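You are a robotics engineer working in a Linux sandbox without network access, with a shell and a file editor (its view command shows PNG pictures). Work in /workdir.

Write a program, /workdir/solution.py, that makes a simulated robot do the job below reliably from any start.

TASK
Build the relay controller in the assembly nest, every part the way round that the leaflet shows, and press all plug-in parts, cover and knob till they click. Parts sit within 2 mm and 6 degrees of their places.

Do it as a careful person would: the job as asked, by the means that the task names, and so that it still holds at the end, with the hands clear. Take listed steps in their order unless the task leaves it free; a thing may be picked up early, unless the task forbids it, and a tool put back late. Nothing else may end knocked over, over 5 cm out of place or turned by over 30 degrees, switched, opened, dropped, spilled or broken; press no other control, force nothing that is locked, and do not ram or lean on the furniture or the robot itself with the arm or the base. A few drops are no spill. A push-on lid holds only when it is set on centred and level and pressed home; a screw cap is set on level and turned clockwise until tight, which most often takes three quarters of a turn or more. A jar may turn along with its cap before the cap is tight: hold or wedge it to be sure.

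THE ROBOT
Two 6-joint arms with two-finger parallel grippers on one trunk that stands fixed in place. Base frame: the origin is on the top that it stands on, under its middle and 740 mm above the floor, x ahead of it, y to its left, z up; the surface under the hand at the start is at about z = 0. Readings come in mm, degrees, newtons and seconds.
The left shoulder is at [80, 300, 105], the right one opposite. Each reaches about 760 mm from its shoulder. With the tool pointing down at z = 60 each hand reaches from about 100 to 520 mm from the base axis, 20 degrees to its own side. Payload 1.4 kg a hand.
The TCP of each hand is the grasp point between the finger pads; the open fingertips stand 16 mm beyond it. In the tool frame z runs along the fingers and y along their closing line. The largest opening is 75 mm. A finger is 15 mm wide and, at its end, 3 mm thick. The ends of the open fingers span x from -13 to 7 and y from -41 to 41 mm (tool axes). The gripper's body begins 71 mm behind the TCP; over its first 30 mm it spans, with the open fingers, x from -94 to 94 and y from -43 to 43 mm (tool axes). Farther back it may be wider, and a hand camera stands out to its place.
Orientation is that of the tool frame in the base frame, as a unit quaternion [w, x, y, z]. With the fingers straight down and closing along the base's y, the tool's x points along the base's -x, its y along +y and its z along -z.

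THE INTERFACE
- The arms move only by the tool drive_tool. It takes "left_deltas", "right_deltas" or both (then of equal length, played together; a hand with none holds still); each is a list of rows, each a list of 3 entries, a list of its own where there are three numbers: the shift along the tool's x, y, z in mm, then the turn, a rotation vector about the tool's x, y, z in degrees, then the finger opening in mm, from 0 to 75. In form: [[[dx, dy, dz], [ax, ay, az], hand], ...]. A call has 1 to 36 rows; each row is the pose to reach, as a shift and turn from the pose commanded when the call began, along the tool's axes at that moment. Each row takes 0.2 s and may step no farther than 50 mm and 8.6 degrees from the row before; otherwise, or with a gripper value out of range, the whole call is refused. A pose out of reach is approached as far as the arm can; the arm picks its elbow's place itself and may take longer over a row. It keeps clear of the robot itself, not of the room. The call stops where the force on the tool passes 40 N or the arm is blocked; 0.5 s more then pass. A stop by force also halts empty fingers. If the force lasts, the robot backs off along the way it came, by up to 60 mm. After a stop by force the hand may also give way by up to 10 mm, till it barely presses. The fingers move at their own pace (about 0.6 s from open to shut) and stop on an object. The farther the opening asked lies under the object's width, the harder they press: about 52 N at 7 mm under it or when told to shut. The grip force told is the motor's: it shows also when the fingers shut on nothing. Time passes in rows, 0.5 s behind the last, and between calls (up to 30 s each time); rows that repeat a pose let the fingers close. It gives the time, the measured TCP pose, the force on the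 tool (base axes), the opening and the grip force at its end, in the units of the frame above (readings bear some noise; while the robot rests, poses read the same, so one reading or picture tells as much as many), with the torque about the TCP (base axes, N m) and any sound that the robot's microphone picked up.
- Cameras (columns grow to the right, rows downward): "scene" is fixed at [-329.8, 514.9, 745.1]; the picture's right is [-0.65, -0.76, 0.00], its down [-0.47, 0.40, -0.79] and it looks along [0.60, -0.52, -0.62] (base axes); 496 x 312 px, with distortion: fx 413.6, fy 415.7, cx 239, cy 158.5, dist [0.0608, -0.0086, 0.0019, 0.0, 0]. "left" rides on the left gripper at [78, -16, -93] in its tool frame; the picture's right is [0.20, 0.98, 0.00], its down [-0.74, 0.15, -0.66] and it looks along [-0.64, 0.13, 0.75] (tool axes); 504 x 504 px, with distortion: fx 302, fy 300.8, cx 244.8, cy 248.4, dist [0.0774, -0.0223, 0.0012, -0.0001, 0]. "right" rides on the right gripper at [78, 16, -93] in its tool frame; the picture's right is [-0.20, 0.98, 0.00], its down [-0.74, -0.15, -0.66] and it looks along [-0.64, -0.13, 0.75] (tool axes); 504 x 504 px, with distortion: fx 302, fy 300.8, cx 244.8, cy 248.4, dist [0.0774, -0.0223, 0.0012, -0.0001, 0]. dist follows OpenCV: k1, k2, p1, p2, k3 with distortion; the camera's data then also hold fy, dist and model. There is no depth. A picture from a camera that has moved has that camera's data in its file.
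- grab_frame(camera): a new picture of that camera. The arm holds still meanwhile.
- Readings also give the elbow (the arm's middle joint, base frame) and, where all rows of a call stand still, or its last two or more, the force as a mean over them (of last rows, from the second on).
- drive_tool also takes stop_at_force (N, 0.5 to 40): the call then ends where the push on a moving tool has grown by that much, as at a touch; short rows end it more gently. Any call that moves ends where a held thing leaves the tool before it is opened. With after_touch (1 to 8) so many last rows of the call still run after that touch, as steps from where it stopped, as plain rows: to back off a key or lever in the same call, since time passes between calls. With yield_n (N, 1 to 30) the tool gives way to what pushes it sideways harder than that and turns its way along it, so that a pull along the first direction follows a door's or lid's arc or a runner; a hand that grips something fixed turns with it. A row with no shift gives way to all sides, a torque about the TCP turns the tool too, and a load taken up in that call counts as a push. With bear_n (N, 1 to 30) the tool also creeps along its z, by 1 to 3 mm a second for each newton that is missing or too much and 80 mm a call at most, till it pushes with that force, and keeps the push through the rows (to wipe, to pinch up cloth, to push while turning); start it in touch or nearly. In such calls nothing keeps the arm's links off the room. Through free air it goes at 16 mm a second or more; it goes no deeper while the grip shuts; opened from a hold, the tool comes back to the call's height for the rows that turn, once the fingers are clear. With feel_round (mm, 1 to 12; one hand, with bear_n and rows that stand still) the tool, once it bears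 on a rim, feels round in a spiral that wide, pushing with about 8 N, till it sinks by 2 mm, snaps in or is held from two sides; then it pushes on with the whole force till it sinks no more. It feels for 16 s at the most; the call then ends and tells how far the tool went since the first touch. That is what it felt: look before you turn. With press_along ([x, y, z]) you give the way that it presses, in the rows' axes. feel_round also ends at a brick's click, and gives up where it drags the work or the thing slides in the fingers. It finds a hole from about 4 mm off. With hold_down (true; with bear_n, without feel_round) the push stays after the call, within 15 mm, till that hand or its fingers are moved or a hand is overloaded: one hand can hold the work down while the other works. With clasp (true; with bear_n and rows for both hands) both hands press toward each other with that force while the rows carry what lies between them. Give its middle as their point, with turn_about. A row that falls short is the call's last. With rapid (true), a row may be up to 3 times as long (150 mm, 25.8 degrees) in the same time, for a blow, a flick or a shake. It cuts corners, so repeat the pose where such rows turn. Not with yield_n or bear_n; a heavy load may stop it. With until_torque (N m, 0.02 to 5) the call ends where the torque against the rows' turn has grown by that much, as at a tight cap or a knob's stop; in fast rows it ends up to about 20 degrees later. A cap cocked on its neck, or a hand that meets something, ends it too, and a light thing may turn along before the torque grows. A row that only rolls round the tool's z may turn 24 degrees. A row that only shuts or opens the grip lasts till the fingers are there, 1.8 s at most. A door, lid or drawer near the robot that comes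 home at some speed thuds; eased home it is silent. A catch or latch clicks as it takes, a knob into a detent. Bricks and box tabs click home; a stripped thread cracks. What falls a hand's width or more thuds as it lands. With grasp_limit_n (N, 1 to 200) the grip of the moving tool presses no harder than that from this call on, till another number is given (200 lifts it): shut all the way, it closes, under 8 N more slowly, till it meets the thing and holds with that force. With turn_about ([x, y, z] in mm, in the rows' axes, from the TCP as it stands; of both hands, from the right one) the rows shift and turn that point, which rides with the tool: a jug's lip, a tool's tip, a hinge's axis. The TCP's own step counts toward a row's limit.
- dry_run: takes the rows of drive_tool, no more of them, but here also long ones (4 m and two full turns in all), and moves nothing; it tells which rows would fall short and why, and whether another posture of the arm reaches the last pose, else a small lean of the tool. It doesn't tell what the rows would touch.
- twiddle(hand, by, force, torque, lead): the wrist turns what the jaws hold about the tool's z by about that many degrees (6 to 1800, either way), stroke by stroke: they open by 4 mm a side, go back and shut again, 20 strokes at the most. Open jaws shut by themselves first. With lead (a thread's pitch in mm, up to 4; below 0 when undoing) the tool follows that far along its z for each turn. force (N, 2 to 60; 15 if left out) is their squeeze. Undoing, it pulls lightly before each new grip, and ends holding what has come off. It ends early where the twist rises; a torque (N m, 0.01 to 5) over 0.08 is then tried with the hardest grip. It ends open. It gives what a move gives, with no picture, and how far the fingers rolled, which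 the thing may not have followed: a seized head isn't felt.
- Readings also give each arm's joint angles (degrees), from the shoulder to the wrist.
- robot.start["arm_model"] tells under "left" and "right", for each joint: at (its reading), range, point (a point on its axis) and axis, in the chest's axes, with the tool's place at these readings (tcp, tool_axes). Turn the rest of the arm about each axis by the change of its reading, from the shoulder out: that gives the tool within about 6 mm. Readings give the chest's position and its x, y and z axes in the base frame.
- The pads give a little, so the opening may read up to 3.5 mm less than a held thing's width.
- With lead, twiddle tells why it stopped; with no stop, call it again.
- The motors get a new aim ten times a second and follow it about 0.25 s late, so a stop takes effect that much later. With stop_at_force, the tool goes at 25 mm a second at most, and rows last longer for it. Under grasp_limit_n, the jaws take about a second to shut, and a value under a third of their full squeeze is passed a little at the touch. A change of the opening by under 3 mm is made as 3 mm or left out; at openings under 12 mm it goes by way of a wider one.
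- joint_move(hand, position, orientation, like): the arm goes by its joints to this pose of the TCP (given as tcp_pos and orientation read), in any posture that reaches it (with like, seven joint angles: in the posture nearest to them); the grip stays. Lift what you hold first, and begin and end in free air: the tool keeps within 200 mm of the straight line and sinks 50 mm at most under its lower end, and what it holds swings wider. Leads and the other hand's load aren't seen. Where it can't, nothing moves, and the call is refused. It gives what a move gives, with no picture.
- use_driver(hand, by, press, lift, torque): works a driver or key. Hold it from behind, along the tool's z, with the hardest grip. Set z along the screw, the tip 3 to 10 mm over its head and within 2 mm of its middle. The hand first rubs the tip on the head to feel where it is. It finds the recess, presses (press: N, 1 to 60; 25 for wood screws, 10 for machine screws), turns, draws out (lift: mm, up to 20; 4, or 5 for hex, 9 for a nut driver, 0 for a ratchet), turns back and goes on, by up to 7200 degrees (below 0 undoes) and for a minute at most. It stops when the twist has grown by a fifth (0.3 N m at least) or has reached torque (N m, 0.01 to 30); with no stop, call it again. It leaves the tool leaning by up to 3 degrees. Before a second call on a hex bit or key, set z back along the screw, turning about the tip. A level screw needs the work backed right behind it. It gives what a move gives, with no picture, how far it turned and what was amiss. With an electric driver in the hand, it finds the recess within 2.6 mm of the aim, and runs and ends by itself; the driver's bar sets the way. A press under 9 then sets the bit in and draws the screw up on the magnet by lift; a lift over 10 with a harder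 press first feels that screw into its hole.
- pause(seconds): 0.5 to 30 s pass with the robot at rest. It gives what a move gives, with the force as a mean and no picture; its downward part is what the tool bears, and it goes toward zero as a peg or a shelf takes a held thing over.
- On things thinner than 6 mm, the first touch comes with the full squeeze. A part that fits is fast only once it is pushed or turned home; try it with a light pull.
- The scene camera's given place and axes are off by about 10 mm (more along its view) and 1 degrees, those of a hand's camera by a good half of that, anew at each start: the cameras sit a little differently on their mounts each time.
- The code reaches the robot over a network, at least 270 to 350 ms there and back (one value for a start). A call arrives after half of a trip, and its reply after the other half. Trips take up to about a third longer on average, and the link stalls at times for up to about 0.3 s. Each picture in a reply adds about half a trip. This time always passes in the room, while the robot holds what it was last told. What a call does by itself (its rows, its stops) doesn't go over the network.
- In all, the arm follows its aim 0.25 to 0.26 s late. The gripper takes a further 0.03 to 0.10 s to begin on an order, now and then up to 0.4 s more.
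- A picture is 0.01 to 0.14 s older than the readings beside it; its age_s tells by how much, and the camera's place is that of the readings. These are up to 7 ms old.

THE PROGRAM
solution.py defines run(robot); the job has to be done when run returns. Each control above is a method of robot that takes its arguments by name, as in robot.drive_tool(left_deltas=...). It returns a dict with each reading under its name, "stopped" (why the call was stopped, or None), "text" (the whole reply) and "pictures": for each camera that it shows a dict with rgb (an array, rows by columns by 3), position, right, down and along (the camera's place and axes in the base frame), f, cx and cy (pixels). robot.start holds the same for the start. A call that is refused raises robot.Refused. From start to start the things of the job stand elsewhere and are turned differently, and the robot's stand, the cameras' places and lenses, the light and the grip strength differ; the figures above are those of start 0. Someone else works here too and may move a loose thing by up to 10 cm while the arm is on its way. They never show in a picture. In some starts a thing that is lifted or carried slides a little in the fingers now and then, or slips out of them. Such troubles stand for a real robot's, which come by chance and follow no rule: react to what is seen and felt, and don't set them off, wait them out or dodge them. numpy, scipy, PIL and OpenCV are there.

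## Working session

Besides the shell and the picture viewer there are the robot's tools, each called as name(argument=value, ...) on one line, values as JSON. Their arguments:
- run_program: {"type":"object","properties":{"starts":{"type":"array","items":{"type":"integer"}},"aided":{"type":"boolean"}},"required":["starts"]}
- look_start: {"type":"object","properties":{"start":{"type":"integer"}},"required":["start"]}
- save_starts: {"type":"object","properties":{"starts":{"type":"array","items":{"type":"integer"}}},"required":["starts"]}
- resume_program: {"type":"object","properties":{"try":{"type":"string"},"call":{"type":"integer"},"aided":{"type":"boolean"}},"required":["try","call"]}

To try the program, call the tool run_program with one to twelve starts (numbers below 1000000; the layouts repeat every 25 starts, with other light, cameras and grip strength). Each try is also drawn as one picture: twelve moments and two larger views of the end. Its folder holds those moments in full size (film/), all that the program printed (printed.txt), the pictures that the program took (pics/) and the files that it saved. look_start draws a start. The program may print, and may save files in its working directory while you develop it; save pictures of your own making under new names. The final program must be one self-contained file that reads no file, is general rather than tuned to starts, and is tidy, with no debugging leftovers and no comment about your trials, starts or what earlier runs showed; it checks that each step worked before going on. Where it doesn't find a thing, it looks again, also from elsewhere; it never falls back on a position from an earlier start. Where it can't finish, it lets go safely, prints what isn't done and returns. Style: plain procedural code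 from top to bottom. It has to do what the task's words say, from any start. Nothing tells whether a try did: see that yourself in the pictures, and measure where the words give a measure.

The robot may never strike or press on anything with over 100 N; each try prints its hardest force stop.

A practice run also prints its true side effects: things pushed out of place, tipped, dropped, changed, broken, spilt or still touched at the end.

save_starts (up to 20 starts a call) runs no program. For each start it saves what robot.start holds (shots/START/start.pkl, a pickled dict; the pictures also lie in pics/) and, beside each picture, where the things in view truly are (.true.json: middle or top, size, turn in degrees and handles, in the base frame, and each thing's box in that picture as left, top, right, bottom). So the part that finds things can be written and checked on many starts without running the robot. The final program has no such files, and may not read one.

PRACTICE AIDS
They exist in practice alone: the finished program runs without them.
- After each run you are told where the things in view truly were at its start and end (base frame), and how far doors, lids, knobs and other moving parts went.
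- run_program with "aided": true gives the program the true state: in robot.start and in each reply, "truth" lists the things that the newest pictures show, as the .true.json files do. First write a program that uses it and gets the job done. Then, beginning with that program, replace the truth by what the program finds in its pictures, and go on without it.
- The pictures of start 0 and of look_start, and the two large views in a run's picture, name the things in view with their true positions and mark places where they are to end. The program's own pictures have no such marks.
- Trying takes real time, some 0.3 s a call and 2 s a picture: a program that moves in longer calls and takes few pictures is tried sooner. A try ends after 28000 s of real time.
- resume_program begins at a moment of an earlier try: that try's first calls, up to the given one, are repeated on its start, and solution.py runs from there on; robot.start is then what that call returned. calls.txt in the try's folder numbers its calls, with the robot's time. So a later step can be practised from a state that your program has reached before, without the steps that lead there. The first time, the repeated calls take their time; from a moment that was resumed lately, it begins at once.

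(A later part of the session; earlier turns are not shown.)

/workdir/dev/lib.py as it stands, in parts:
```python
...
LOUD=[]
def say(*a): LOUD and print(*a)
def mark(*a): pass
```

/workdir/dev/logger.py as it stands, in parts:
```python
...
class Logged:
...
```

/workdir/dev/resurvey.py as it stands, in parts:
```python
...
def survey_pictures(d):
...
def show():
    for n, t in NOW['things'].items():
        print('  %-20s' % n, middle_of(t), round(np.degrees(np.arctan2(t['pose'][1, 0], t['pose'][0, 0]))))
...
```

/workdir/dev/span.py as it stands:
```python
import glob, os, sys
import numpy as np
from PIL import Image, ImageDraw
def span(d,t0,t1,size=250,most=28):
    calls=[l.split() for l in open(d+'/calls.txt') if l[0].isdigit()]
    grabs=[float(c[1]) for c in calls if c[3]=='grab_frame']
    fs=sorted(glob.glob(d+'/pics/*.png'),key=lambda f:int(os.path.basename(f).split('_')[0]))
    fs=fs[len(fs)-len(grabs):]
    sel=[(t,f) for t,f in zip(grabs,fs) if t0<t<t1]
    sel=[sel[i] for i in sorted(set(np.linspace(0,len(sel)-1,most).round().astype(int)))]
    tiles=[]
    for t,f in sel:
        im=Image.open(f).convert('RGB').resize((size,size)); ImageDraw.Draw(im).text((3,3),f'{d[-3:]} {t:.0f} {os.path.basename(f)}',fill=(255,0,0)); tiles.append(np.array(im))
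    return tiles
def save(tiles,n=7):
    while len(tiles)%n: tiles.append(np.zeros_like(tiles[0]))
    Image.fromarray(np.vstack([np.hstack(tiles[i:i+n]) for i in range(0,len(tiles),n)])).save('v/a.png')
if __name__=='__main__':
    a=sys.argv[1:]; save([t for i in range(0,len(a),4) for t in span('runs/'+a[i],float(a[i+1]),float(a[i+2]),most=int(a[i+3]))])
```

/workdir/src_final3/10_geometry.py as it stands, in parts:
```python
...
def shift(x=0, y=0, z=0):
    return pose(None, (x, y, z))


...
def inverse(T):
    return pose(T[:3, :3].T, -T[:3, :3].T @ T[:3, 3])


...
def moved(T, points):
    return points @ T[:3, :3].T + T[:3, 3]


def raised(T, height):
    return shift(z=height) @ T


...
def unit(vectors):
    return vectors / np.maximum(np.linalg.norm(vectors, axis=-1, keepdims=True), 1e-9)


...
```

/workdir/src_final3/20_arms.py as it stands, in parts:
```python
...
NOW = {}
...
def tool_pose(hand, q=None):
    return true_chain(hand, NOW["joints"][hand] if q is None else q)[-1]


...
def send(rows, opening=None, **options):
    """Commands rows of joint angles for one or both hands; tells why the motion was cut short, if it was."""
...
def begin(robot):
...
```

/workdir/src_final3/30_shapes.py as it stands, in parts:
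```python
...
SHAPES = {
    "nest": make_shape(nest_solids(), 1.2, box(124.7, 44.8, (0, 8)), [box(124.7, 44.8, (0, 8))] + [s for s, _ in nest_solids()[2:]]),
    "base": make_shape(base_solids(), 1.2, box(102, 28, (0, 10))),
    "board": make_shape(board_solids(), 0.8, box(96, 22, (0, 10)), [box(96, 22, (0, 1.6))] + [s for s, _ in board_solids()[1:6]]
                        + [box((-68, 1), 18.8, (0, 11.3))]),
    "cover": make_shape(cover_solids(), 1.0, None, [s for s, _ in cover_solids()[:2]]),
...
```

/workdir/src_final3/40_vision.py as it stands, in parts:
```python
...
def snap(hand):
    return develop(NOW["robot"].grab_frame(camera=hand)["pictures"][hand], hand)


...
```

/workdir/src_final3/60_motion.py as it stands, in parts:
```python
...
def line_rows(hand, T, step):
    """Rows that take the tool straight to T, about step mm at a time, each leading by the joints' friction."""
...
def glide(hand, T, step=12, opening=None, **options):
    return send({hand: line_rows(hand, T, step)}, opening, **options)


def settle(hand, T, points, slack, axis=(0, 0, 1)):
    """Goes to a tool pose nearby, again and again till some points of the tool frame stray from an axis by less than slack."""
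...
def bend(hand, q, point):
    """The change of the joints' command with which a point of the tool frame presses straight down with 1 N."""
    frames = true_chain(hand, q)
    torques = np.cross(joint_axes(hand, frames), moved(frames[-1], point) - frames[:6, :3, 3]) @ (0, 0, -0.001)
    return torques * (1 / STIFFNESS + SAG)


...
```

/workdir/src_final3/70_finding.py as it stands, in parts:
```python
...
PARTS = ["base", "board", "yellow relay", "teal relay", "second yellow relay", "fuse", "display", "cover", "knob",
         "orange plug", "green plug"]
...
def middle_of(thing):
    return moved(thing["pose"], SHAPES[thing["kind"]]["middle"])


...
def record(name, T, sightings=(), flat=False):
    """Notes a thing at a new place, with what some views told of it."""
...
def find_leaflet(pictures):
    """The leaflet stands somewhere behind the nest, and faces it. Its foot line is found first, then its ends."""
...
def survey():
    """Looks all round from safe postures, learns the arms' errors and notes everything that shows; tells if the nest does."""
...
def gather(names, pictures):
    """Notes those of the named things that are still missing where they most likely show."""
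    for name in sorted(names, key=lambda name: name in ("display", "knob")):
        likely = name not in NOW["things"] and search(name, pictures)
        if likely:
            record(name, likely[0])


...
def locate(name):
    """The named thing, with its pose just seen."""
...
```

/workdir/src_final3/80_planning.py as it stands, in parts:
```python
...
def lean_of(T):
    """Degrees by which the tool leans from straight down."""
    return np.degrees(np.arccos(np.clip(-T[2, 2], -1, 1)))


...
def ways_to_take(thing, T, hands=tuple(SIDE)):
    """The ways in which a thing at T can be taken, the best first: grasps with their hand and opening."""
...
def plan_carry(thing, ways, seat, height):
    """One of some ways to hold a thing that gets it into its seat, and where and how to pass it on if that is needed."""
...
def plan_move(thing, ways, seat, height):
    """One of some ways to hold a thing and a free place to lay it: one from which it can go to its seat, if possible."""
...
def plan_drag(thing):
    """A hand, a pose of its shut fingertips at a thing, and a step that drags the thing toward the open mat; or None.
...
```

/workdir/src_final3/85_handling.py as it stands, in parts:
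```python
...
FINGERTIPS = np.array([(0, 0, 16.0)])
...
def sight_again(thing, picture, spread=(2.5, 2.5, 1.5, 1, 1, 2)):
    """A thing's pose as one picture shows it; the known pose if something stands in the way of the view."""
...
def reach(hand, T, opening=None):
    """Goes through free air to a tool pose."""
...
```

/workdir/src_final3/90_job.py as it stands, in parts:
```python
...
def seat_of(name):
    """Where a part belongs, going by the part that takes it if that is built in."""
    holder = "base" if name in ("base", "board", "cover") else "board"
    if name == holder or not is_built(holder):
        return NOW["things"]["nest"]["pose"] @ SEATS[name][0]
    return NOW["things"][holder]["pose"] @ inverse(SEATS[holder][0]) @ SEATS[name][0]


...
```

View /workdir/v/a.png

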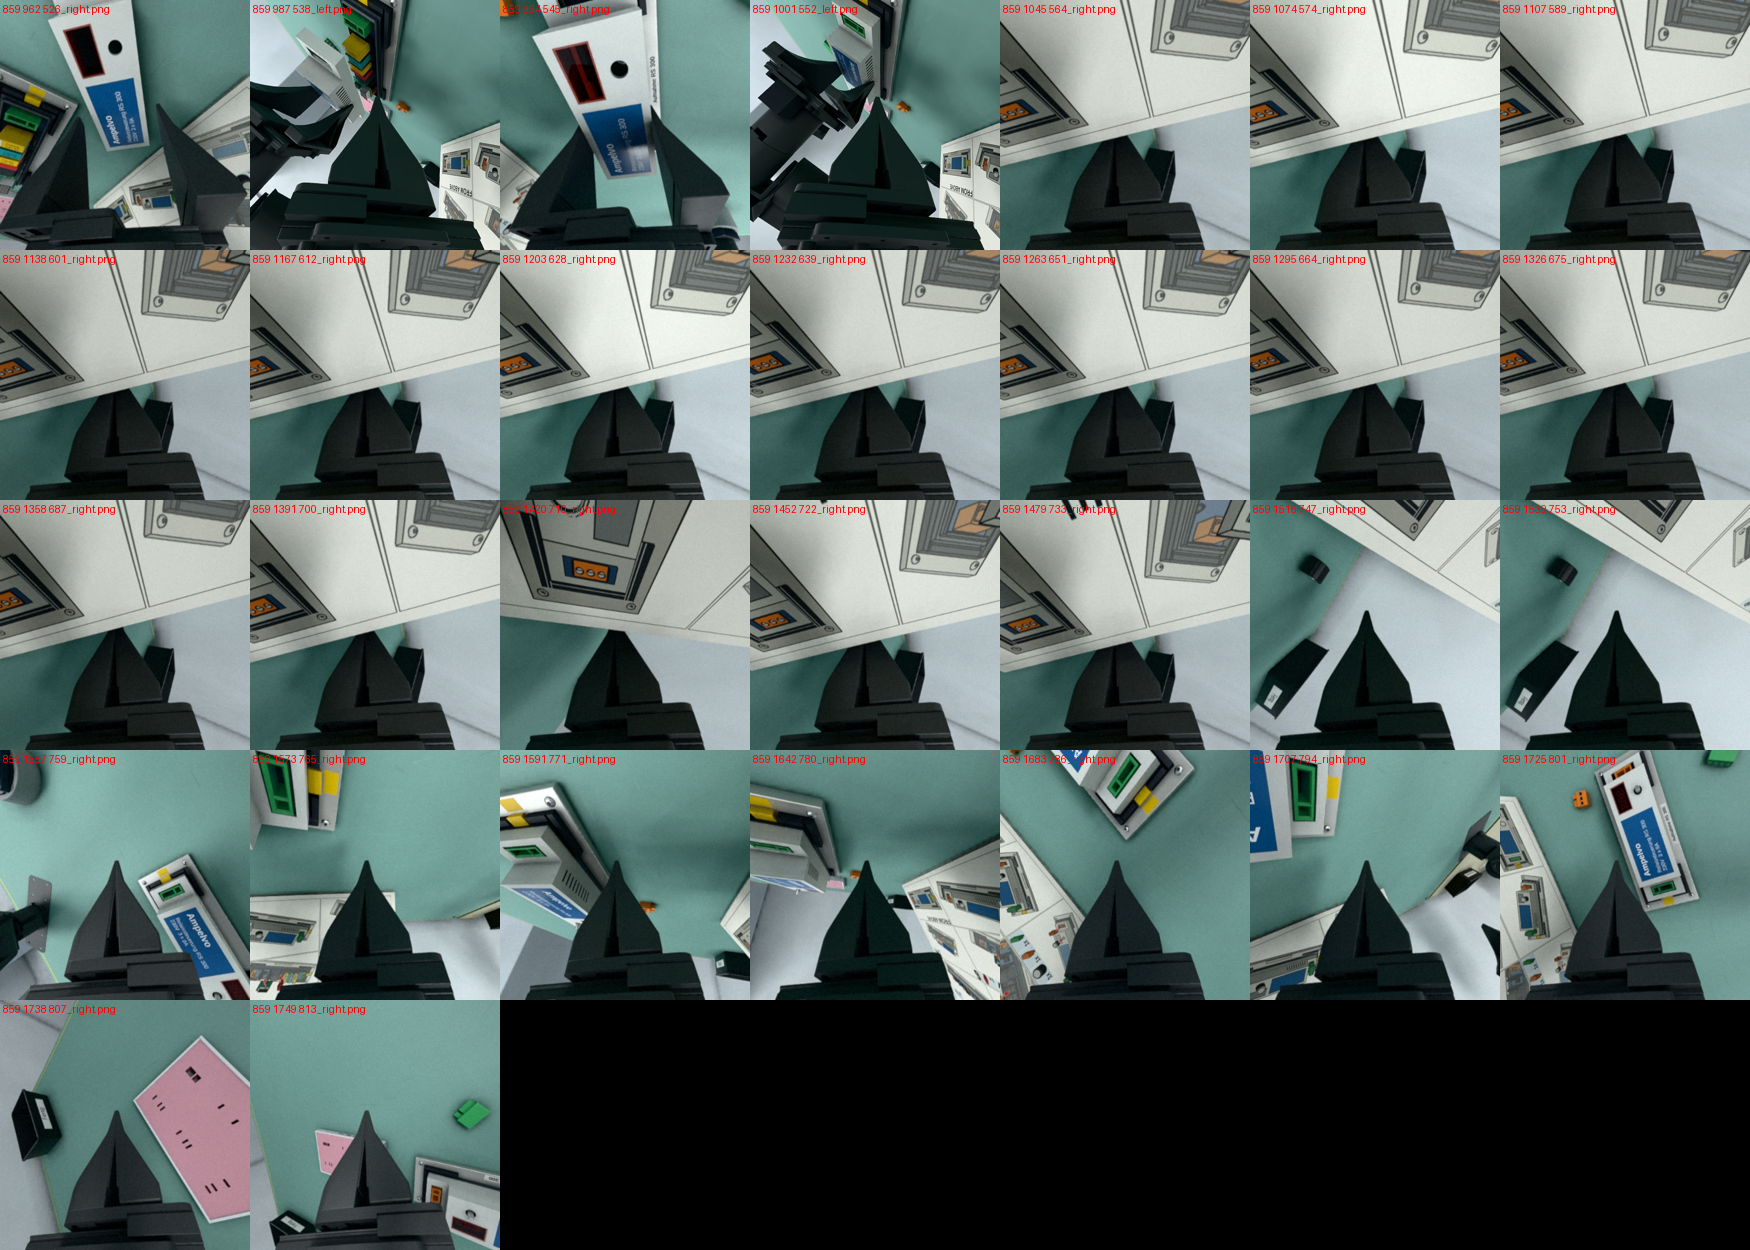

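View /workdir/v/c.png

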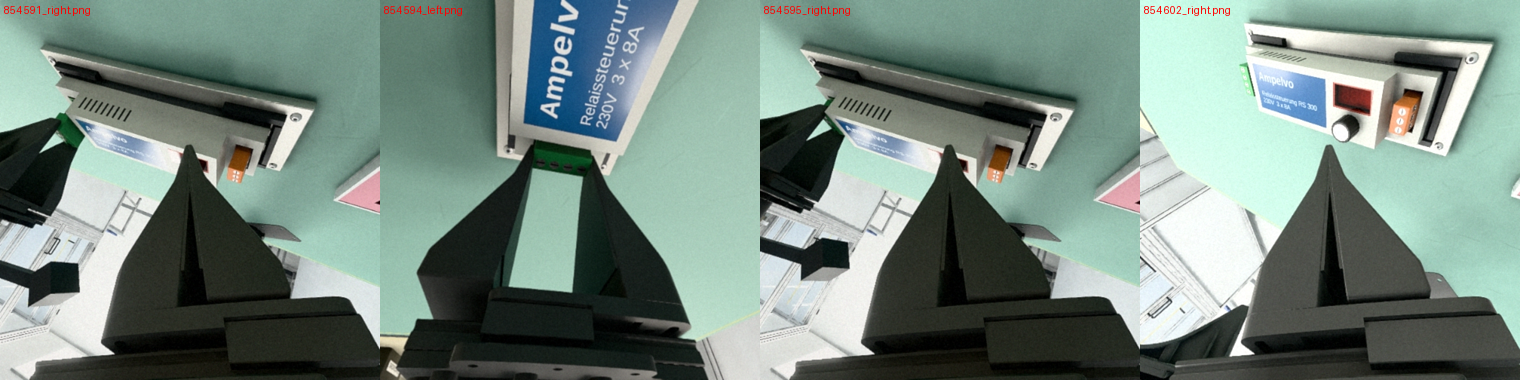

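```bash
cd /workdir; python dev/span.py 039_start859 1010 1180 28; cp v/a.png v/b.png; python dev/span.py 039_start859 2650 2960 35; cp v/a.png v/c.png; awk '$2>1005 && $2<1110' runs/039_start859/calls.txt; for d in runs/*_start{9,109,209,309,409,509,609,709,809,834,859}; do [ -d $d ] && echo $d $(tail -n1 $d/calls.txt) $(grep -ci knob $d/printed.txt); done
```

```text
502 1005.1 s drive_tool
503 1006.2 s joint_move
504 1007.5 s drive_tool
505 1008.7 s drive_tool
506 1016.9 s drive_tool
507 1025.3 s drive_tool
508 1025.6 s grab_frame
509 1034.0 s drive_tool
510 1034.3 s grab_frame
511 1044.5 s drive_tool
512 1044.8 s grab_frame
513 1046.2 s drive_tool
514 1047.7 s drive_tool
515 1051.2 s drive_tool
516 1052.7 s drive_tool
517 1055.4 s drive_tool
518 1055.8 s grab_frame
519 1063.3 s drive_tool
520 1063.7 s grab_frame
521 1073.4 s drive_tool
522 1073.8 s grab_frame
523 1075.2 s drive_tool
524 1076.7 s drive_tool
525 1079.9 s drive_tool
526 1081.4 s drive_tool
527 1084.1 s drive_tool
528 1085.2 s joint_move
529 1086.2 s drive_tool
530 1086.6 s grab_frame
531 1094.2 s drive_tool
532 1094.5 s grab_frame
533 1104.6 s drive_tool
534 1105.7 s joint_move
535 1106.7 s drive_tool
536 1107.1 s grab_frame
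537 1108.5 s drive_tool
runs/011_start9 23 30.5 s grab_frame 0
runs/012_start9 190 393.6 s grab_frame 26
runs/019_start9 45 97.6 s grab_frame 0
runs/023_start9
runs/021_start209 548 1060.9 s drive_tool 1
runs/022_start309 502 919.8 s drive_tool 1
runs/024_start409 618 1427.4 s drive_tool 1
runs/026_start409 117 298.3 s grab_frame 0
runs/025_start509 1118 2603.2 s grab_frame 0
runs/026_start509 162 383.1 s joint_move 0
runs/030_start609 857 1826.5 s drive_tool 0
runs/033_start809 788 1578.1 s drive_tool 0
runs/036_start834 929 2086.0 s drive_tool 2
runs/039_start859 1316 3136.1 s drive_tool 9tail: cannot open 'runs/023_start9/calls.txt' for reading: No such file or directory
grep: runs/023_start9/printed.txt: No such file or directory
```

View /workdir/v/b.png

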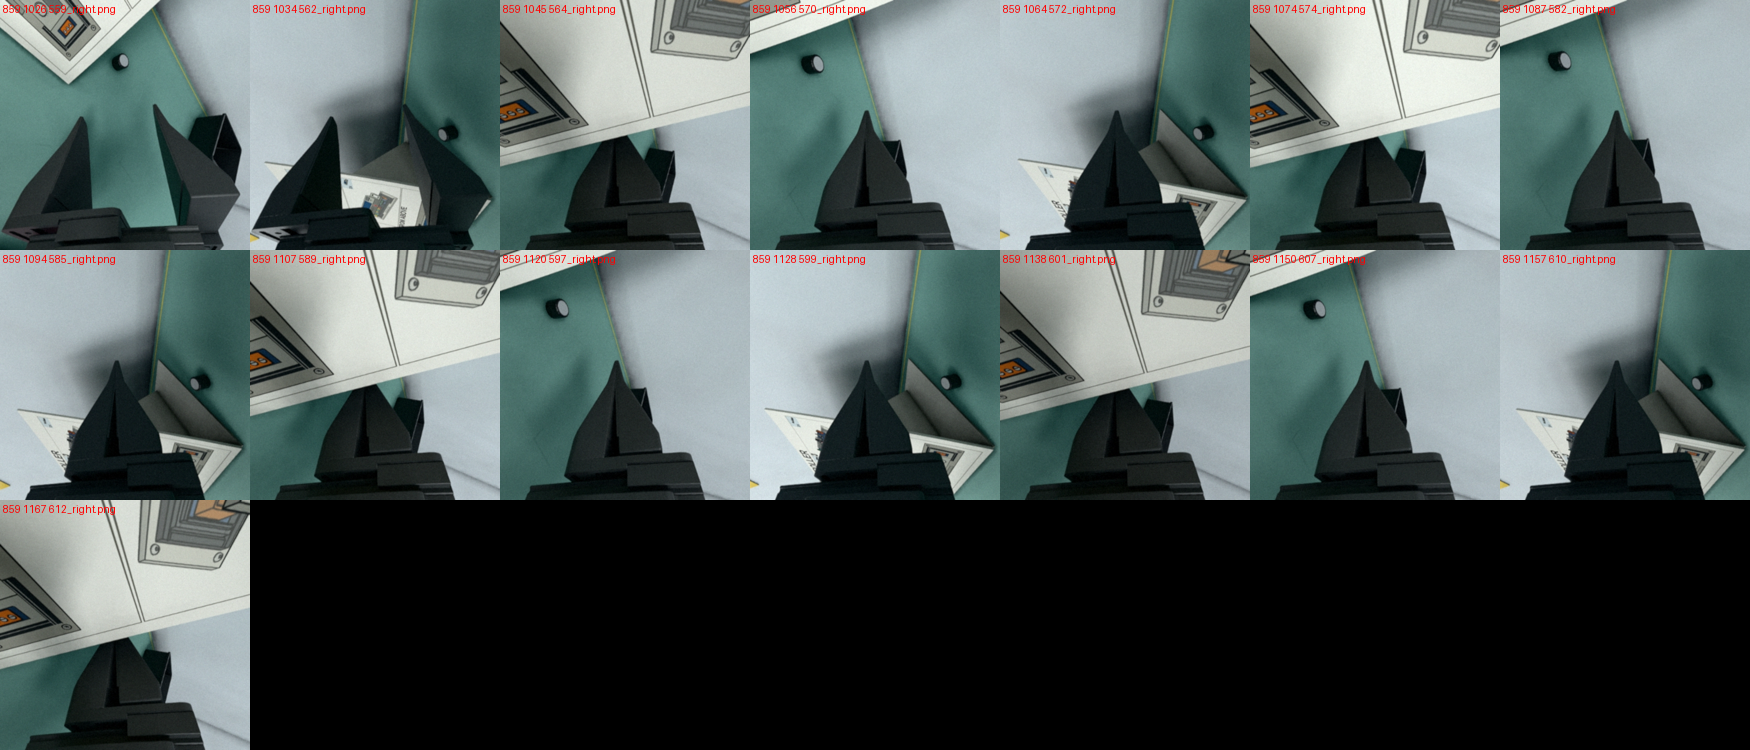

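View /workdir/v/c.png

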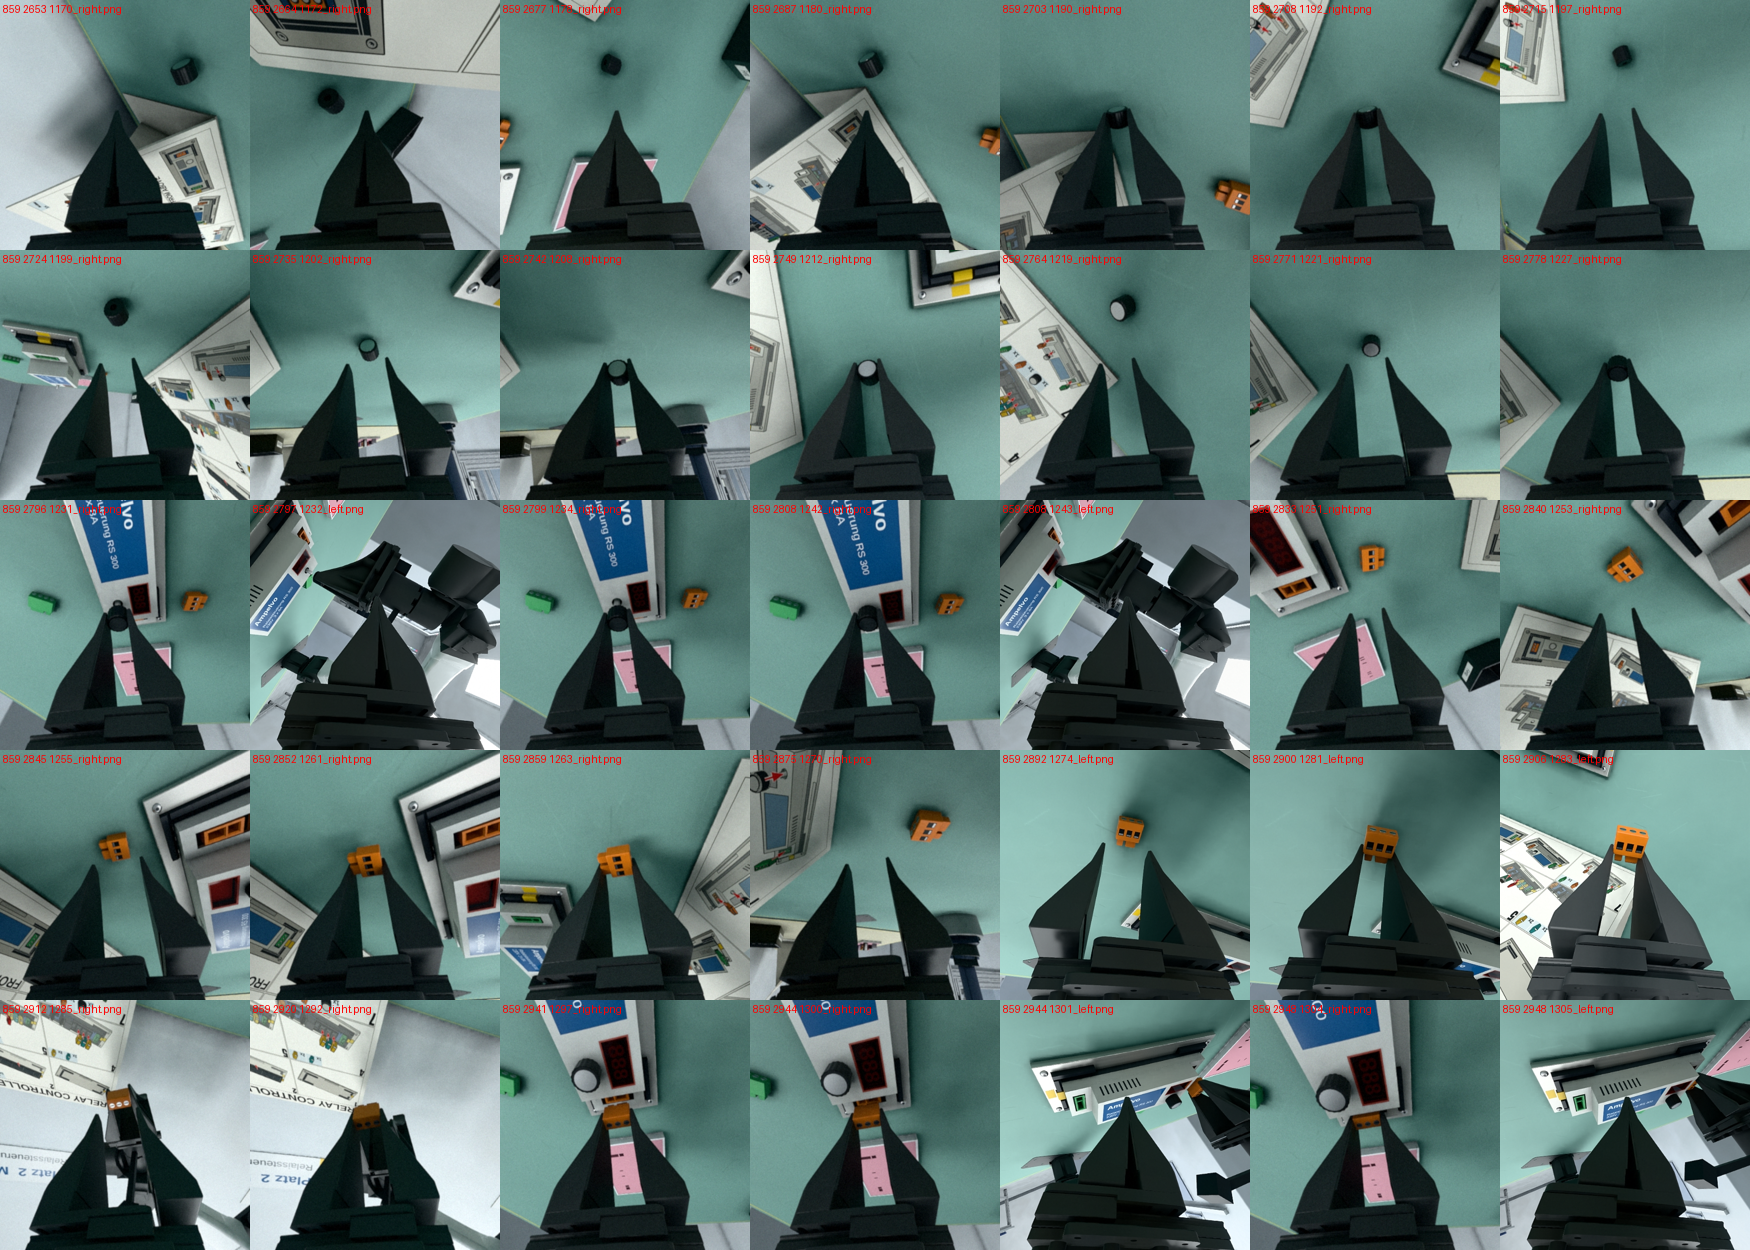

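```bash
cd /workdir; cat src/60_motion.py; ls exp | tail -30; cat build.sh
```

```text
# ---------------------------------------------------------------- moving

class Trouble(Exception):
    """A step went wrong, and has to be tried again."""


class NoWay(Trouble):
    """An arm can't get there without touching something."""


LEVERS = np.array([450, 420, 330, 220, 150, 110])
FRICTION = np.radians([0.18, 0.22, 0.2, 0.3, 0.25, 0.25])
STIFFNESS = np.array([80, 80, 80, 30, 16, 15])
PARKINGS = np.radians([[turn, lean, 80 - lean, 80, 90, 0] for lean in (-28, -10) for turn in (-25, -55, -85)])


def stride(a, b):
    """About how many mm the arm sweeps between two sets of joint angles."""
    return np.linalg.norm((np.asarray(b) - a) * LEVERS, axis=-1)


def route(hand, goal, margin):
    """A path of joint angles from the hand's command to a goal that keeps some margin from everything, or None."""
    start, chance = NOW["command"][hand], NOW["chance"]
    table = np.vstack([surroundings(floor=1.6 * margin), table_of(arm_bulks(OTHER[hand], NOW["joints"][OTHER[hand]]))])
    ends = [(q, arm_leeways(hand, q, table, 60) - 1.5) for q in (start, goal)]

    def spare_room(q):
        needed = np.min([np.minimum(room + margin ** 2 / 2400 * stride(q, end), margin) for end, room in ends], 0)
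        return min((arm_leeways(hand, q, table, 60) - needed).min(), wrist_radius(q) - 45)

    def clear(a, b):
        done, length = 0, stride(a, b) + 1e-6
        while done < length:
            room = spare_room(a + (b - a) * done / length)
            if room < 0:
                return False
            done += 5 + 0.8 * room
        return True

    if clear(start, goal):
        return [start, goal]
    vias = [joints_for(hand, T) for q in (start, goal) for tool in [tool_pose(hand, q)]
            for T in (tool @ shift(z=-50), raised(tool, 45), raised(tool, 100))]
    vias += [(start + goal) / 2 - np.radians([0, lift, 0, 0, 0, 0]) for lift in (8, 20)]
    trees = [[start]], [[goal]]
    for attempt in range(100):
        via = vias[attempt] if attempt < len(vias) else (chance.dirichlet([0.6, 0.6, 0.4]) @ [start, goal, PARKINGS[0]]
                                                        + chance.normal(0, chance.uniform(0.05, 0.4), 6))
        if via is None or spare(via) < 2 or spare_room(via) < 0:
            continue
        links = [next((path for path in sorted(tree, key=lambda p: stride(p[-1], via))[:3] if clear(path[-1], via)), None)
                 for tree in trees]
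        if all(links):
            path, short = links[0] + [via] + links[1][::-1], [0]
            while short[-1] < len(path) - 1:
                short.append(next(k for k in range(len(path) - 1, 0, -1) if k == short[-1] + 1 or clear(path[short[-1]], path[k])))
            return [path[k] for k in short]
        for tree, path in zip(trees, links):
            if path:
                tree.append(path + [via])
    return None


def travel(hand, goal, opening=None):
    """Goes through free air to some joint angles, after parking the other arm if it is in the way."""
    other = OTHER[hand]
    ends = [table_of(arm_bulks(hand, q)) for q in (NOW["joints"][hand], goal)]

    def room(q):
        return min(leeway(arm_bulks(other, q), table, 80) for table in ends)

    if other not in NOW["held"] and room(NOW["joints"][other]) < 70:
        clear = [q for q in PARKINGS if arm_leeways(other, q, surroundings()).min() > 25]
        best = max(clear + [NOW["joints"][other]], key=room)
        try:
            if room(best) > room(NOW["joints"][other]) + 10:
                drive(other, best)
        except NoWay:
            if room(NOW["joints"][other]) < 20:
                raise
    if other not in NOW["held"] and route(hand, goal, 22) is None and stride(NOW["joints"][other], PARKINGS).min() > 30:
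        drive(other, PARKINGS[0])
    drive(hand, goal, opening)


def drive(hand, goal, opening=None):
    """Goes to some joint angles; goes back if the robot finds the way too near to its own body."""
    path = next(filter(None, (route(hand, goal, margin) for margin in (22, 14, 8))), None)
    if path is None:
        raise NoWay(f"there is no clear way for the {hand} arm")
    NOW["trim"][hand] = np.zeros(6)
    rows = [row for leg in zip(path, path[1:]) for row in in_between(hand, leg)]
    stopped = send({hand: rows}, opening)
    if not stopped and stride(NOW["joints"][hand], goal) > 8:
        say("   short by", round(stride(NOW["joints"][hand], goal)))
        restate(hand)
        if stride(NOW["joints"][hand], goal) < 60:
            stopped = send({hand: in_between(hand, [NOW["joints"][hand], goal])})
    if stopped:
        raise Trouble(f"the {hand} arm was stopped on its way: {stopped}")
    if stride(NOW["joints"][hand], goal) > 14:
        restate(hand)
        send({hand: [path[0], *rows[:stride(NOW["joints"][hand], rows).argmin()]][::-1]})
        restate(hand)
        raise NoWay(f"the {hand} arm doesn't get through")


def line_rows(hand, T, step):
    """Rows that take the tool straight to T, about step mm at a time, each leading by the joints' friction."""
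    first = NOW["joints"][hand]
    origin = tool_pose(hand)
    change = untwist(inverse(origin) @ T)
    count = int(max(np.linalg.norm(change[:3]) / step, np.degrees(np.linalg.norm(change[3:])) / min(6, step / 2))) + 1
    rows = [joints_for(hand, origin @ twist(change * (k + 1) / count), -0.5) for k in range(count)]
    if any(q is None for q in rows):
        raise Trouble(f"the {hand} arm can't reach that far")
    return [q + NOW["trim"][hand] + FRICTION * np.tanh((q - first) / np.radians(0.15)) for q in rows]


def glide(hand, T, step=12, opening=None, **options):
    return send({hand: line_rows(hand, T, step)}, opening, **options)


def settle(hand, T, points, slack, axis=(0, 0, 1)):
    """Goes to a tool pose nearby, again and again till some points of the tool frame stray from an axis by less than slack."""
    for _ in range(7):
        if glide(hand, T, 9):
            raise Trouble(f"the {hand} hand was stopped")
        miss = moved(T, points) - moved(tool_pose(hand), points)
        if np.linalg.norm(miss - 0.6 * np.outer(miss @ axis, axis), axis=1).max() < slack:
            break
        NOW["trim"][hand] = (0.85 * NOW["trim"][hand] + 0.35 * (joints_for(hand, T, -1) - NOW["joints"][hand])).clip(-0.015, 0.015)
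    say("   settled", _, miss.mean(0))


def bend(hand, q, point):
    """The change of the joints' command with which a point of the tool frame presses straight down with 1 N."""
    frames = true_chain(hand, q)
    torques = np.cross(joint_axes(hand, frames), moved(frames[-1], point) - frames[:6, :3, 3]) @ (0, 0, -0.001)
    return torques * (1 / STIFFNESS + SAG)


def push(hand, point, forces):
    """Presses straight down at a point of the tool frame and lets off again, with one force after the other till it clicks."""
    start, per_newton = NOW["command"][hand], bend(hand, NOW["joints"][hand], point)
    for force in forces:
        shares = [*np.linspace(0, 1, force // 4 + 2)[1:], 1, 1, 1, 1, 1, 0.7, 0.4, 0.15]
        if send({hand: [start + share * force * per_newton for share in shares]}):
            return
        say("   push", force)
        if NOW["clicks"]:
            break
    restate(hand)


def set_jaws(hand, opening, **options):
    send({hand: [NOW["command"][hand]]}, opening, **options)
    for _ in range(3):
        before = NOW["gap"][hand]
        if abs(before - opening) < 2.5:
            break
        send({hand: [NOW["command"][hand]]})
        if abs(NOW["gap"][hand] - before) < 0.5:
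            break


DOWN = pitched(180)
STANCES = [pose(Rotation.from_rotvec(np.radians(tilt) * np.array([np.cos(way), np.sin(way), 0])).as_matrix()) @ yawed(yaw) @ DOWN
           for tilt, ways in ((0, 1), (18, 6), (36, 8), (54, 8), (72, 8)) for way in np.arange(ways) * 2 * np.pi / ways
           for yaw in range(0, 360, 24)]


AIMS = unit(np.array([(0, -0.4, 1), (-0.42, -0.35, 1), (0.42, -0.35, 1), (-0.5, 0.05, 1), (0.5, 0.05, 1)]))


def viewpoints(hands, target, distance, dislike, avoid=()):
    """Some hands with joint angles, the best first, for a clear view of a point in the free part of the picture.

    dislike gives a cost, in mm of travel, for the direction from the point to the camera.
    avoid are more (bulk, pose) to keep clear of and to look past.
    """
    options, found = [], []
    for hand, aim, stance in itertools.product(hands, AIMS, STANCES):
        camera = stance @ camera_seat(hand)
        toward = -camera[:3, :3] @ aim
        if toward[2] > 0.35:
            cost = dislike(toward) + 200 * abs(aim[0])
            options += [(cost + 600 * abs(far - 1), hand, stance, target + toward * distance * far - camera[:3, 3])
                        for far in (0.85, 1, 1.2, 1.5, 1.9)]
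    tall = [(SHAPES[t["kind"]]["bulk"], t["pose"]) for t in NOW["things"].values() if SHAPES[t["kind"]]["corners"][-1, 2] > 36]
    table = np.vstack([surroundings(), table_of([(FIXTURES, np.eye(4)), *avoid])])
    blockers = table_of([(bulk, T) for bulk, T in [(FIXTURES, np.eye(4)), *avoid, *tall]
                         if bulk["padding"] or np.linalg.norm((T @ bulk["middle"])[:3] - target) > 90])
    for cost, hand, stance, place in sorted(options, key=lambda option: option[0]):
        T = pose(stance[:3, :3], place)
        q = joints_for(hand, T, 4) if place[2] > 35 else None
        if q is not None:
            eye = (T @ camera_seat(hand))[:, 3]
            sight = np.linspace(np.append(target + 50 * unit(eye[:3] - target), 1), eye, 30)
            in_view = (blockers @ sight.T).max(1).min() > 5
            if in_view and arm_leeways(hand, q, np.vstack([table, PILLARS[OTHER[hand]]["planes"]])).min() > 22:
                found.append((cost + 0.45 * stride(q, NOW["joints"][hand]), hand, q))
        if len(found) == 40 or found and cost > min(option[0] for option in found):
            break
    return [option[1:] for option in sorted(found, key=lambda option: option[0])]


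def go_to_one(postures, opening=None):
    """Goes to the first of some (hand, joint angles) that there is a way to; gives that hand, or None."""
    for hand, q in postures[:1] + postures[1::4][:3]:
        try:
            travel(hand, q, opening)
            return hand
        except NoWay:
            continue
    return None


def look_at(target, distance, dislike=lambda toward: 300 * abs(toward[2] - 0.9)):
    """A picture of a place from a free hand, or None if there is nowhere to look from."""
    hand = go_to_one(viewpoints([hand for hand in SIDE if hand not in NOW["held"]], np.array(target, float), distance, dislike))
    return hand and snap(hand)
drag.py
drop.py
drop2.py
feel.py
fine.py
first.py
full.py
looks.py
part.py
resume.py
shaft.py
survey.py
#!/bin/bash
# build.sh [experiment file]  -> lib.py (library only) and solution.py
cd /workdir
python - "$@" <<'P'
import glob,sys
lib='\n\n'.join(open(f).read() for f in sorted(glob.glob('src/*.py')))
open("dev/lib.py","w").write(lib+"\n\nLOUD=[]\ndef say(*a): LOUD and print(*a)\ndef mark(*a): pass\n")
import re
if sys.argv[1:]==['final']: lib=''.join(l for l in lib.splitlines(True) if not re.match(r'\s*(say|mark)\(',l))
if len(sys.argv)>1: open('solution.py','w').write(lib if sys.argv[1]=='final' else lib+'\n\n'+open('dev/logger.py').read()+'\n\n'+open(sys.argv[1]).read())
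P
```

```bash
cd /workdir/dev; cat > dragplan.py <<'E'
from resurvey import *
import time
lib.LOUD.append(1)
P = survey_pictures('/workdir/runs/039_start859'); find_leaflet(P); gather(["bin"] + PARTS + ["second bin"], P); show()
import pickle
pickle.dump({k: v for k, v in NOW.items() if k not in ('robot', 'sightings')}, open('/tmp/now859.pkl', 'wb'))
for n in PARTS[:8]: NOW['things'].pop(n, None)
k = NOW['things'].get('knob') or record('knob', shift(744, -120, 0))
for doubt in (0, 12, 24, 40):
    NOW['doubt'] = doubt
    t = time.time()
    print(doubt, len(ways_to_take(k, k['pose'])))
    r = plan_drag(k)
    if r: print(r[0], lean_of(r[1]), moved(r[1], FINGERTIPS[0]) - middle_of(k), r[1][:3, :3].round(2).T, r[2], time.time() - t)
E
python dragplan.py
```

```text
  nest                 [ 390.5 -196.5    4.1] -46
  tray                 [ 574.4 -395.4    6.9] 134
  cover                [323.3 -22.9  19.2] 179
  base                 [222.4 133.1   4.9] -127
  leaflet              [545.1  27.4 134.1] -43
  bin                  [ 930.4 -318.9   21.5] 178
  board                [ 225.5 -228.     3.7] -173
  yellow relay         [ 404.8 -196.9   13.9] -160
  teal relay           [ 740.2 -327.6    6.1] -37
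  second yellow relay  [ 449.3 -483.4    4.7] -82
  fuse                 [ 427.6 -353.4    5. ] 80
  orange plug          [ 518.8 -210.3    5.1] -174
  green plug           [ 340.3 -328.7    9.1] 98
  second bin           [ 90.2 606.1  17.3] -60
  display              [ 758.1 -461.6   13.7] -93
  knob                 [ 733.5 -135.7    1.9] -118
0 0
   hook 0 10
right 62.0 [0.  0.  8.9] [[-0.6  0.8  0. ]
 [ 0.4  0.3  0.9]
 [ 0.7  0.5 -0.5]] [ -7.5 -13.    0. ] 3.192551374435425
12 0
   hook -5 10
right 62.0 [2.5 4.3 8.9] [[-0.6  0.8  0. ]
 [ 0.4  0.3  0.9]
 [ 0.7  0.5 -0.5]] [-10.  -17.3   0. ] 1.6378843784332275
24 0
   hook -5 10
right 62.0 [2.5 4.3 8.9] [[-0.6  0.8  0. ]
 [ 0.4  0.3  0.9]
 [ 0.7  0.5 -0.5]] [-10.  -17.3   0. ] 1.5350046157836914
40 0
   hook -5 10
right 68.0 [3.8 3.2 8.9] [[-0.6  0.6 -0.5]
 [-0.   0.6  0.8]
 [ 0.8  0.5 -0.4]] [-15.3 -12.9   0. ] 1.497267723083496
```

```bash
cd /workdir; cat exp/drag.py; cat dev/logger.py; grep -n -A45 "^def send" src/20_arms.py src/50_calibration.py | cut -d- -f3- | head -80
```

```text
def run(robot):
    robot=Logged(robot); begin(robot); survey()
    for name in ['teal relay','display','knob','cover']:
        if name not in NOW['things'] and name!='knob' or name in NOW['things'] and distance_from_shoulder(middle_of(NOW['things'][name]))<600: continue
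        last=None
        for k in range(9):
            try:
                th=locate(name); m=middle_of(th)
                if last is not None: say('MOVED',name,(m-last[0]).round(),'of',last[1].round(),'lean %d'%last[2],'up',th['pose'][2,:3].round(1))
                ways=ways_to_take(th,th['pose'])[:12]
                if ways and (plan_carry(th,ways,seat_of(name),20) or plan_move(th,ways,seat_of(name),20)): say('DONE',name,k); break
                pull=plan_drag(th)
                if not pull: say('STUCK',name); NOW['doubt']+=12; last=None; continue
                last=(m,pull[2],lean_of(pull[1])); mark('drag %s %d'%(name,k)); drag(th,*pull)
            except Trouble as t:
                say('TROUBLE',t); NOW['doubt']+=12
                if 'found' in str(t): break
        NOW['doubt']=0
    mark('end')
# ---- development logging
import pickle as _pk, time as _tm, traceback as _tb
np.set_printoptions(precision=2,suppress=True,linewidth=200)
class Logged:
    def __init__(s,r): s.r=r; s.start=r.start; s.Refused=r.Refused; s.n=0; s.f=open('log.pkl','wb'); _pk.dump(('start',{},r.start),s.f); s.t0=_tm.time()
    def mark(s,tag):
        _pk.dump(('mark',dict(tag=tag,call=s.n),{k:v for k,v in NOW.items() if k!='robot'}),s.f); s.f.flush()
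        say('##',tag,'real',round(_tm.time()-s.t0),'cpu',round(_tm.process_time()))
    def __getattr__(s,name):
        def f(**k):
            try: r=getattr(s.r,name)(**k)
            except s.Refused as e:
                _pk.dump((name,k,str(e)),s.f); s.f.flush(); say('REFUSED',name,e); raise
            s.n+=1; _pk.dump((name,k,r),s.f); s.f.flush(); return r
        return f
def restore(robot,run,start,tag):
    f=open(f'/workdir/runs/{run:03d}_start{start}/log.pkl','rb')
    while True:
        n,k,r=_pk.load(f)
        if n=='mark' and k['tag']==tag: break
    NOW.clear(); NOW.update(r,robot=robot); robot.n=k['call']
_dbg=open('dbg.txt','w')
def say(*a): print('%4d %5.0f'%(NOW['robot'].n,NOW['reply']['t']),*a,file=_dbg,flush=True)
def mark(tag): NOW['robot'].mark(tag)
src/20_arms.py:142:def send(rows, opening=None, **options):
    """Commands rows of joint angles for one or both hands; tells why the motion was cut short, if it was."""
    for hand, path in rows.items():
        mm, degrees = apart(chain(hand, NOW["command"][hand])[-1], chain(hand, path[0])[-1])
        rows[hand] = [*np.linspace(NOW["command"][hand], path[0], int(max(mm / 45, degrees / 8)) + 2)[1:], *path[1:]]
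    count = max(map(len, rows.values()))
    for first in range(0, count, 36):
        arguments, ends = {}, {}
        for hand, path in rows.items():
            if opening is not None:
                NOW["opening"][hand] = opening
            back = inverse(chain(hand, NOW["command"][hand])[-1])
            part = [path[min(i, len(path) - 1)] for i in range(first, min(first + 36, count))]
            steps = [untwist(back @ chain(hand, q)[-1]) for q in part]
            arguments[hand + "_deltas"] = [[s[:3].tolist(), np.degrees(s[3:]).tolist(), float(NOW["opening"][hand])]
                                           for s in steps]
            ends[hand] = part[-1]
        stopped = note(NOW["robot"].drive_tool(**arguments, **options))["stopped"]
        if stopped:
            say("      stopped:", stopped)
            for hand in rows:
                restate(hand)
            return stopped
        NOW["command"].update(ends)
    return None


def restate(hand):
    """Commands the pose that the hand is read at, so that the robot and the program agree on the command."""
    reply = NOW["reply"]
    NOW["command"][hand], NOW["trim"][hand] = NOW["joints"][hand], np.zeros(6)
    try:
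        note(NOW["robot"].joint_move(hand=hand, position=reply[hand + "_tcp_pos"], orientation=reply[hand + "_orientation"],
                                     like=reply[hand + "_joint angles"]))
    except NOW["robot"].Refused as refusal:
        print(f"The {hand} arm keeps its old command: {refusal}")


def begin(robot):
    NOW.clear()
    NOW.update(robot=robot, joints={}, gap={}, opening={}, things={}, held={}, registered={}, sightings=[], misses=[], fumbles=[],
               clicks=0, doubt=0, chance=np.random.default_rng(0),
               balance={hand: np.ones(3) for hand in SIDE}, trim={hand: np.zeros(6) for hand in SIDE},
               learnt={hand: np.concatenate([np.zeros(12), SAG, np.zeros(6)]) for hand in SIDE})
    note(robot.start)
    NOW["command"] = dict(NOW["joints"])
```

```bash
cd /workdir; cat > exp/drag2.py <<'E'
def tip(hand): return moved(tool_pose(hand), FINGERTIPS[0])
def truth(tag):
    r = NOW['robot'].grab_frame(camera='scene')
    say('   TRUE', tag, [(t.get('centre'), t.get('size')) for t in (r['truth']['things'] if isinstance(r['truth'], dict) else r['truth']) if 'knob' in t['name']])
def drag(thing, hand, T, step):
    reach(hand, raised(T, 20), 0)
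    seen = sight_again(thing, snap(hand))
    T = shift(*(seen - thing["pose"])[:3] @ np.append(SHAPES[thing["kind"]]["middle"], 1)) @ T
    settle(hand, raised(T, 9), FINGERTIPS, 2)
    aim = moved(T, FINGERTIPS[0]); say('   above', tip(hand) - aim)
    glide(hand, T, 4); say('   down', tip(hand) - aim)
    origin = tool_pose(hand)
    rows = line_rows(hand, shift(*step) @ origin, 5)
    go = lambda rows: send({hand: [q + force * bend(hand, q, FINGERTIPS[0]) for q, force in rows]})
    go([(rows[0], force) for force in (2, 4, 6, 8)]); say('   pressed', tip(hand) - aim, NOW['reply'][hand + '_contact_force']); truth('pressed')
    go([(q, 8) for q in rows]); say('   pulled', tip(hand) - aim, 'of', step, NOW['reply'][hand + '_contact_force']); truth('pulled')
    last = rows[-1]
    if NOW.get('drags', 0) >= 2:
        for k in range(2, 8):
            if (tip(hand) - aim) @ unit(step) > np.linalg.norm(step): break
            last = rows[-1] + (k - 1) * (rows[-1] - rows[0])
            go([(q + (k - 1) * (rows[-1] - rows[0]), 8) for q in rows[1:]]); say('   more', tip(hand) - aim, NOW['reply'][hand + '_contact_force']); truth('more')
    NOW['drags'] = NOW.get('drags', 0) + 1
    go([(last + (NOW['joints'][hand] - last) * (1 - force / 10) * (last is not rows[-1]), force) for force in (8, 5, 2, 0)]); say('   eased', tip(hand) - aim)
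    record(thing["name"], shift(*0.7 * step) @ thing["pose"])
    glide(hand, tool_pose(hand) @ shift(z=-20) @ shift(*inverse(T)[:3, 2] * 15)); truth('left')
def run(robot):
    robot=Logged(robot); begin(robot); survey(); truth('start')
    for n in ('teal relay', 'display', 'orange plug'): NOW['things'].pop(n, None) if n == 'none' else 0
    name='knob'; last=None
    for k in range(5):
        try:
            th=locate(name); m=middle_of(th)
            if last is not None: say('MOVED',name,(m-last[0]).round(),'of',last[1].round(),'lean %d'%last[2],'up',th['pose'][2,:3].round(1))
            ways=ways_to_take(th,th['pose'])[:12]
            if ways and (plan_carry(th,ways,seat_of(name),20) or plan_move(th,ways,seat_of(name),20)): say('DONE',name,k); break
            pull=plan_drag(th)
            if not pull: say('STUCK',name); NOW['doubt']+=12; last=None; continue
            last=(m,pull[2],lean_of(pull[1])); mark('drag %s %d'%(name,k)); drag(th,*pull)
        except Trouble as t:
            say('TROUBLE',t); NOW['doubt']+=12
            if 'found' in str(t): break
    mark('end')
E
./build.sh exp/drag2.py
```

```text
(no output)
```

run_program(starts=[859,834], aided=true)

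```text
start 859: the program ran to its end; ended at 223 s after 118 calls; force stops 0; side effects: none; picture: runs/040_start859/film.png
truly, at the start (base frame, mm): dark grey housing base middle [233.0, 141.0, 7.0], turned -125.0 degrees; blue main board middle [242.0, -224.0, 13.0], turned -171.0 degrees; yellow plug-in relay middle [421.0, -190.0, 15.0], turned -59.0 degrees; teal plug-in relay middle [761.0, -308.0, 7.0], turned 55.0 degrees; yellow plug-in relay middle [473.0, -471.0, 7.0], turned 21.0 degrees; red fuse carrier middle [448.0, -345.0, 5.0], turned -44.0 degrees; green terminal plug middle [359.0, -320.0, 7.0], turned -81.0 degrees; orange terminal plug middle [534.0, -196.0, 7.0], turned 34.0 degrees; small display board middle [781.0, -450.0, 18.0], turned -87.0 degrees; pale grey housing cover middle [335.0, -16.0, 20.0], turned -180.0 degrees; black knob middle [744.0, -120.0, 8.0], turned -59.0 degrees; foam kit tray middle [594.0, -382.0, 7.0], turned -45.0 degrees; controller leaflet middle [574.0, 59.0, 133.0], turned -42.0 degrees; rework bin middle [60.0, 626.0, 30.0], turned -45.0 degrees
truly, at the end (base frame, mm): dark grey housing base middle [233.0, 141.0, 7.0], turned -125.0 degrees; blue main board middle [242.0, -224.0, 13.0], turned -171.0 degrees; yellow plug-in relay middle [421.0, -190.0, 15.0], turned -59.0 degrees; teal plug-in relay middle [761.0, -308.0, 7.0], turned 55.0 degrees; yellow plug-in relay middle [473.0, -471.0, 7.0], turned 21.0 degrees; red fuse carrier middle [448.0, -345.0, 5.0], turned -44.0 degrees; green terminal plug middle [359.0, -320.0, 7.0], turned -81.0 degrees; small display board middle [781.0, -450.0, 18.0], turned -87.0 degrees; pale grey housing cover middle [335.0,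 -16.0, 20.0], turned -180.0 degrees; black knob middle [774.0, -166.0, 10.0], turned 0.0 degrees; foam kit tray middle [594.0, -382.0, 7.0], turned -45.0 degrees; finished goods bin middle [993.0, -308.0, 30.0], turned -45.0 degrees; controller leaflet middle [574.0, 59.0, 133.0], turned -42.0 degrees

start 834: the program ran to its end; ended at 146 s after 72 calls; force stops 0; side effects: none; picture: runs/040_start834/film.png
truly, at the start (base frame, mm): dark grey housing base middle [233.0, 141.0, 7.0], turned -125.0 degrees; blue main board middle [242.0, -224.0, 13.0], turned -171.0 degrees; yellow plug-in relay middle [421.0, -190.0, 15.0], turned -59.0 degrees; teal plug-in relay middle [761.0, -308.0, 7.0], turned 55.0 degrees; yellow plug-in relay middle [473.0, -471.0, 7.0], turned 21.0 degrees; red fuse carrier middle [448.0, -345.0, 5.0], turned -44.0 degrees; green terminal plug middle [359.0, -320.0, 7.0], turned -81.0 degrees; orange terminal plug middle [534.0, -196.0, 7.0], turned 34.0 degrees; small display board middle [781.0, -450.0, 18.0], turned -87.0 degrees; pale grey housing cover middle [335.0, -16.0, 20.0], turned -180.0 degrees; black knob middle [744.0, -120.0, 8.0], turned -59.0 degrees; foam kit tray middle [594.0, -382.0, 7.0], turned -45.0 degrees; controller leaflet middle [574.0, 59.0, 133.0], turned -42.0 degrees; rework bin middle [60.0, 626.0, 30.0], turned -45.0 degrees
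truly, at the end (base frame, mm): dark grey housing base middle [233.0, 141.0, 7.0], turned -125.0 degrees; blue main board middle [242.0, -224.0, 13.0], turned -171.0 degrees; yellow plug-in relay middle [421.0, -190.0, 15.0], turned -59.0 degrees; teal plug-in relay middle [761.0, -308.0, 7.0], turned 55.0 degrees; yellow plug-in relay middle [473.0, -471.0, 7.0], turned 21.0 degrees; red fuse carrier middle [448.0, -345.0, 5.0], turned -44.0 degrees; green terminal plug middle [359.0, -320.0, 7.0], turned -81.0 degrees; orange terminal plug middle [534.0, -196.0, 7.0], turned 34.0 degrees; small display board middle [781.0, -450.0, 18.0], turned -87.0 degrees; pale grey housing cover middle [335.0, -16.0, 20.0], turned -180.0 degrees; black knob middle [596.0, -256.0, 8.0], turned -54.0 degrees; foam kit tray middle [594.0, -382.0, 7.0], turned -45.0 degrees; controller leaflet middle [574.0, 59.0, 133.0], turned -42.0 degrees; finished goods bin middle [993.0, -308.0, 30.0], turned -45.0 degrees
```

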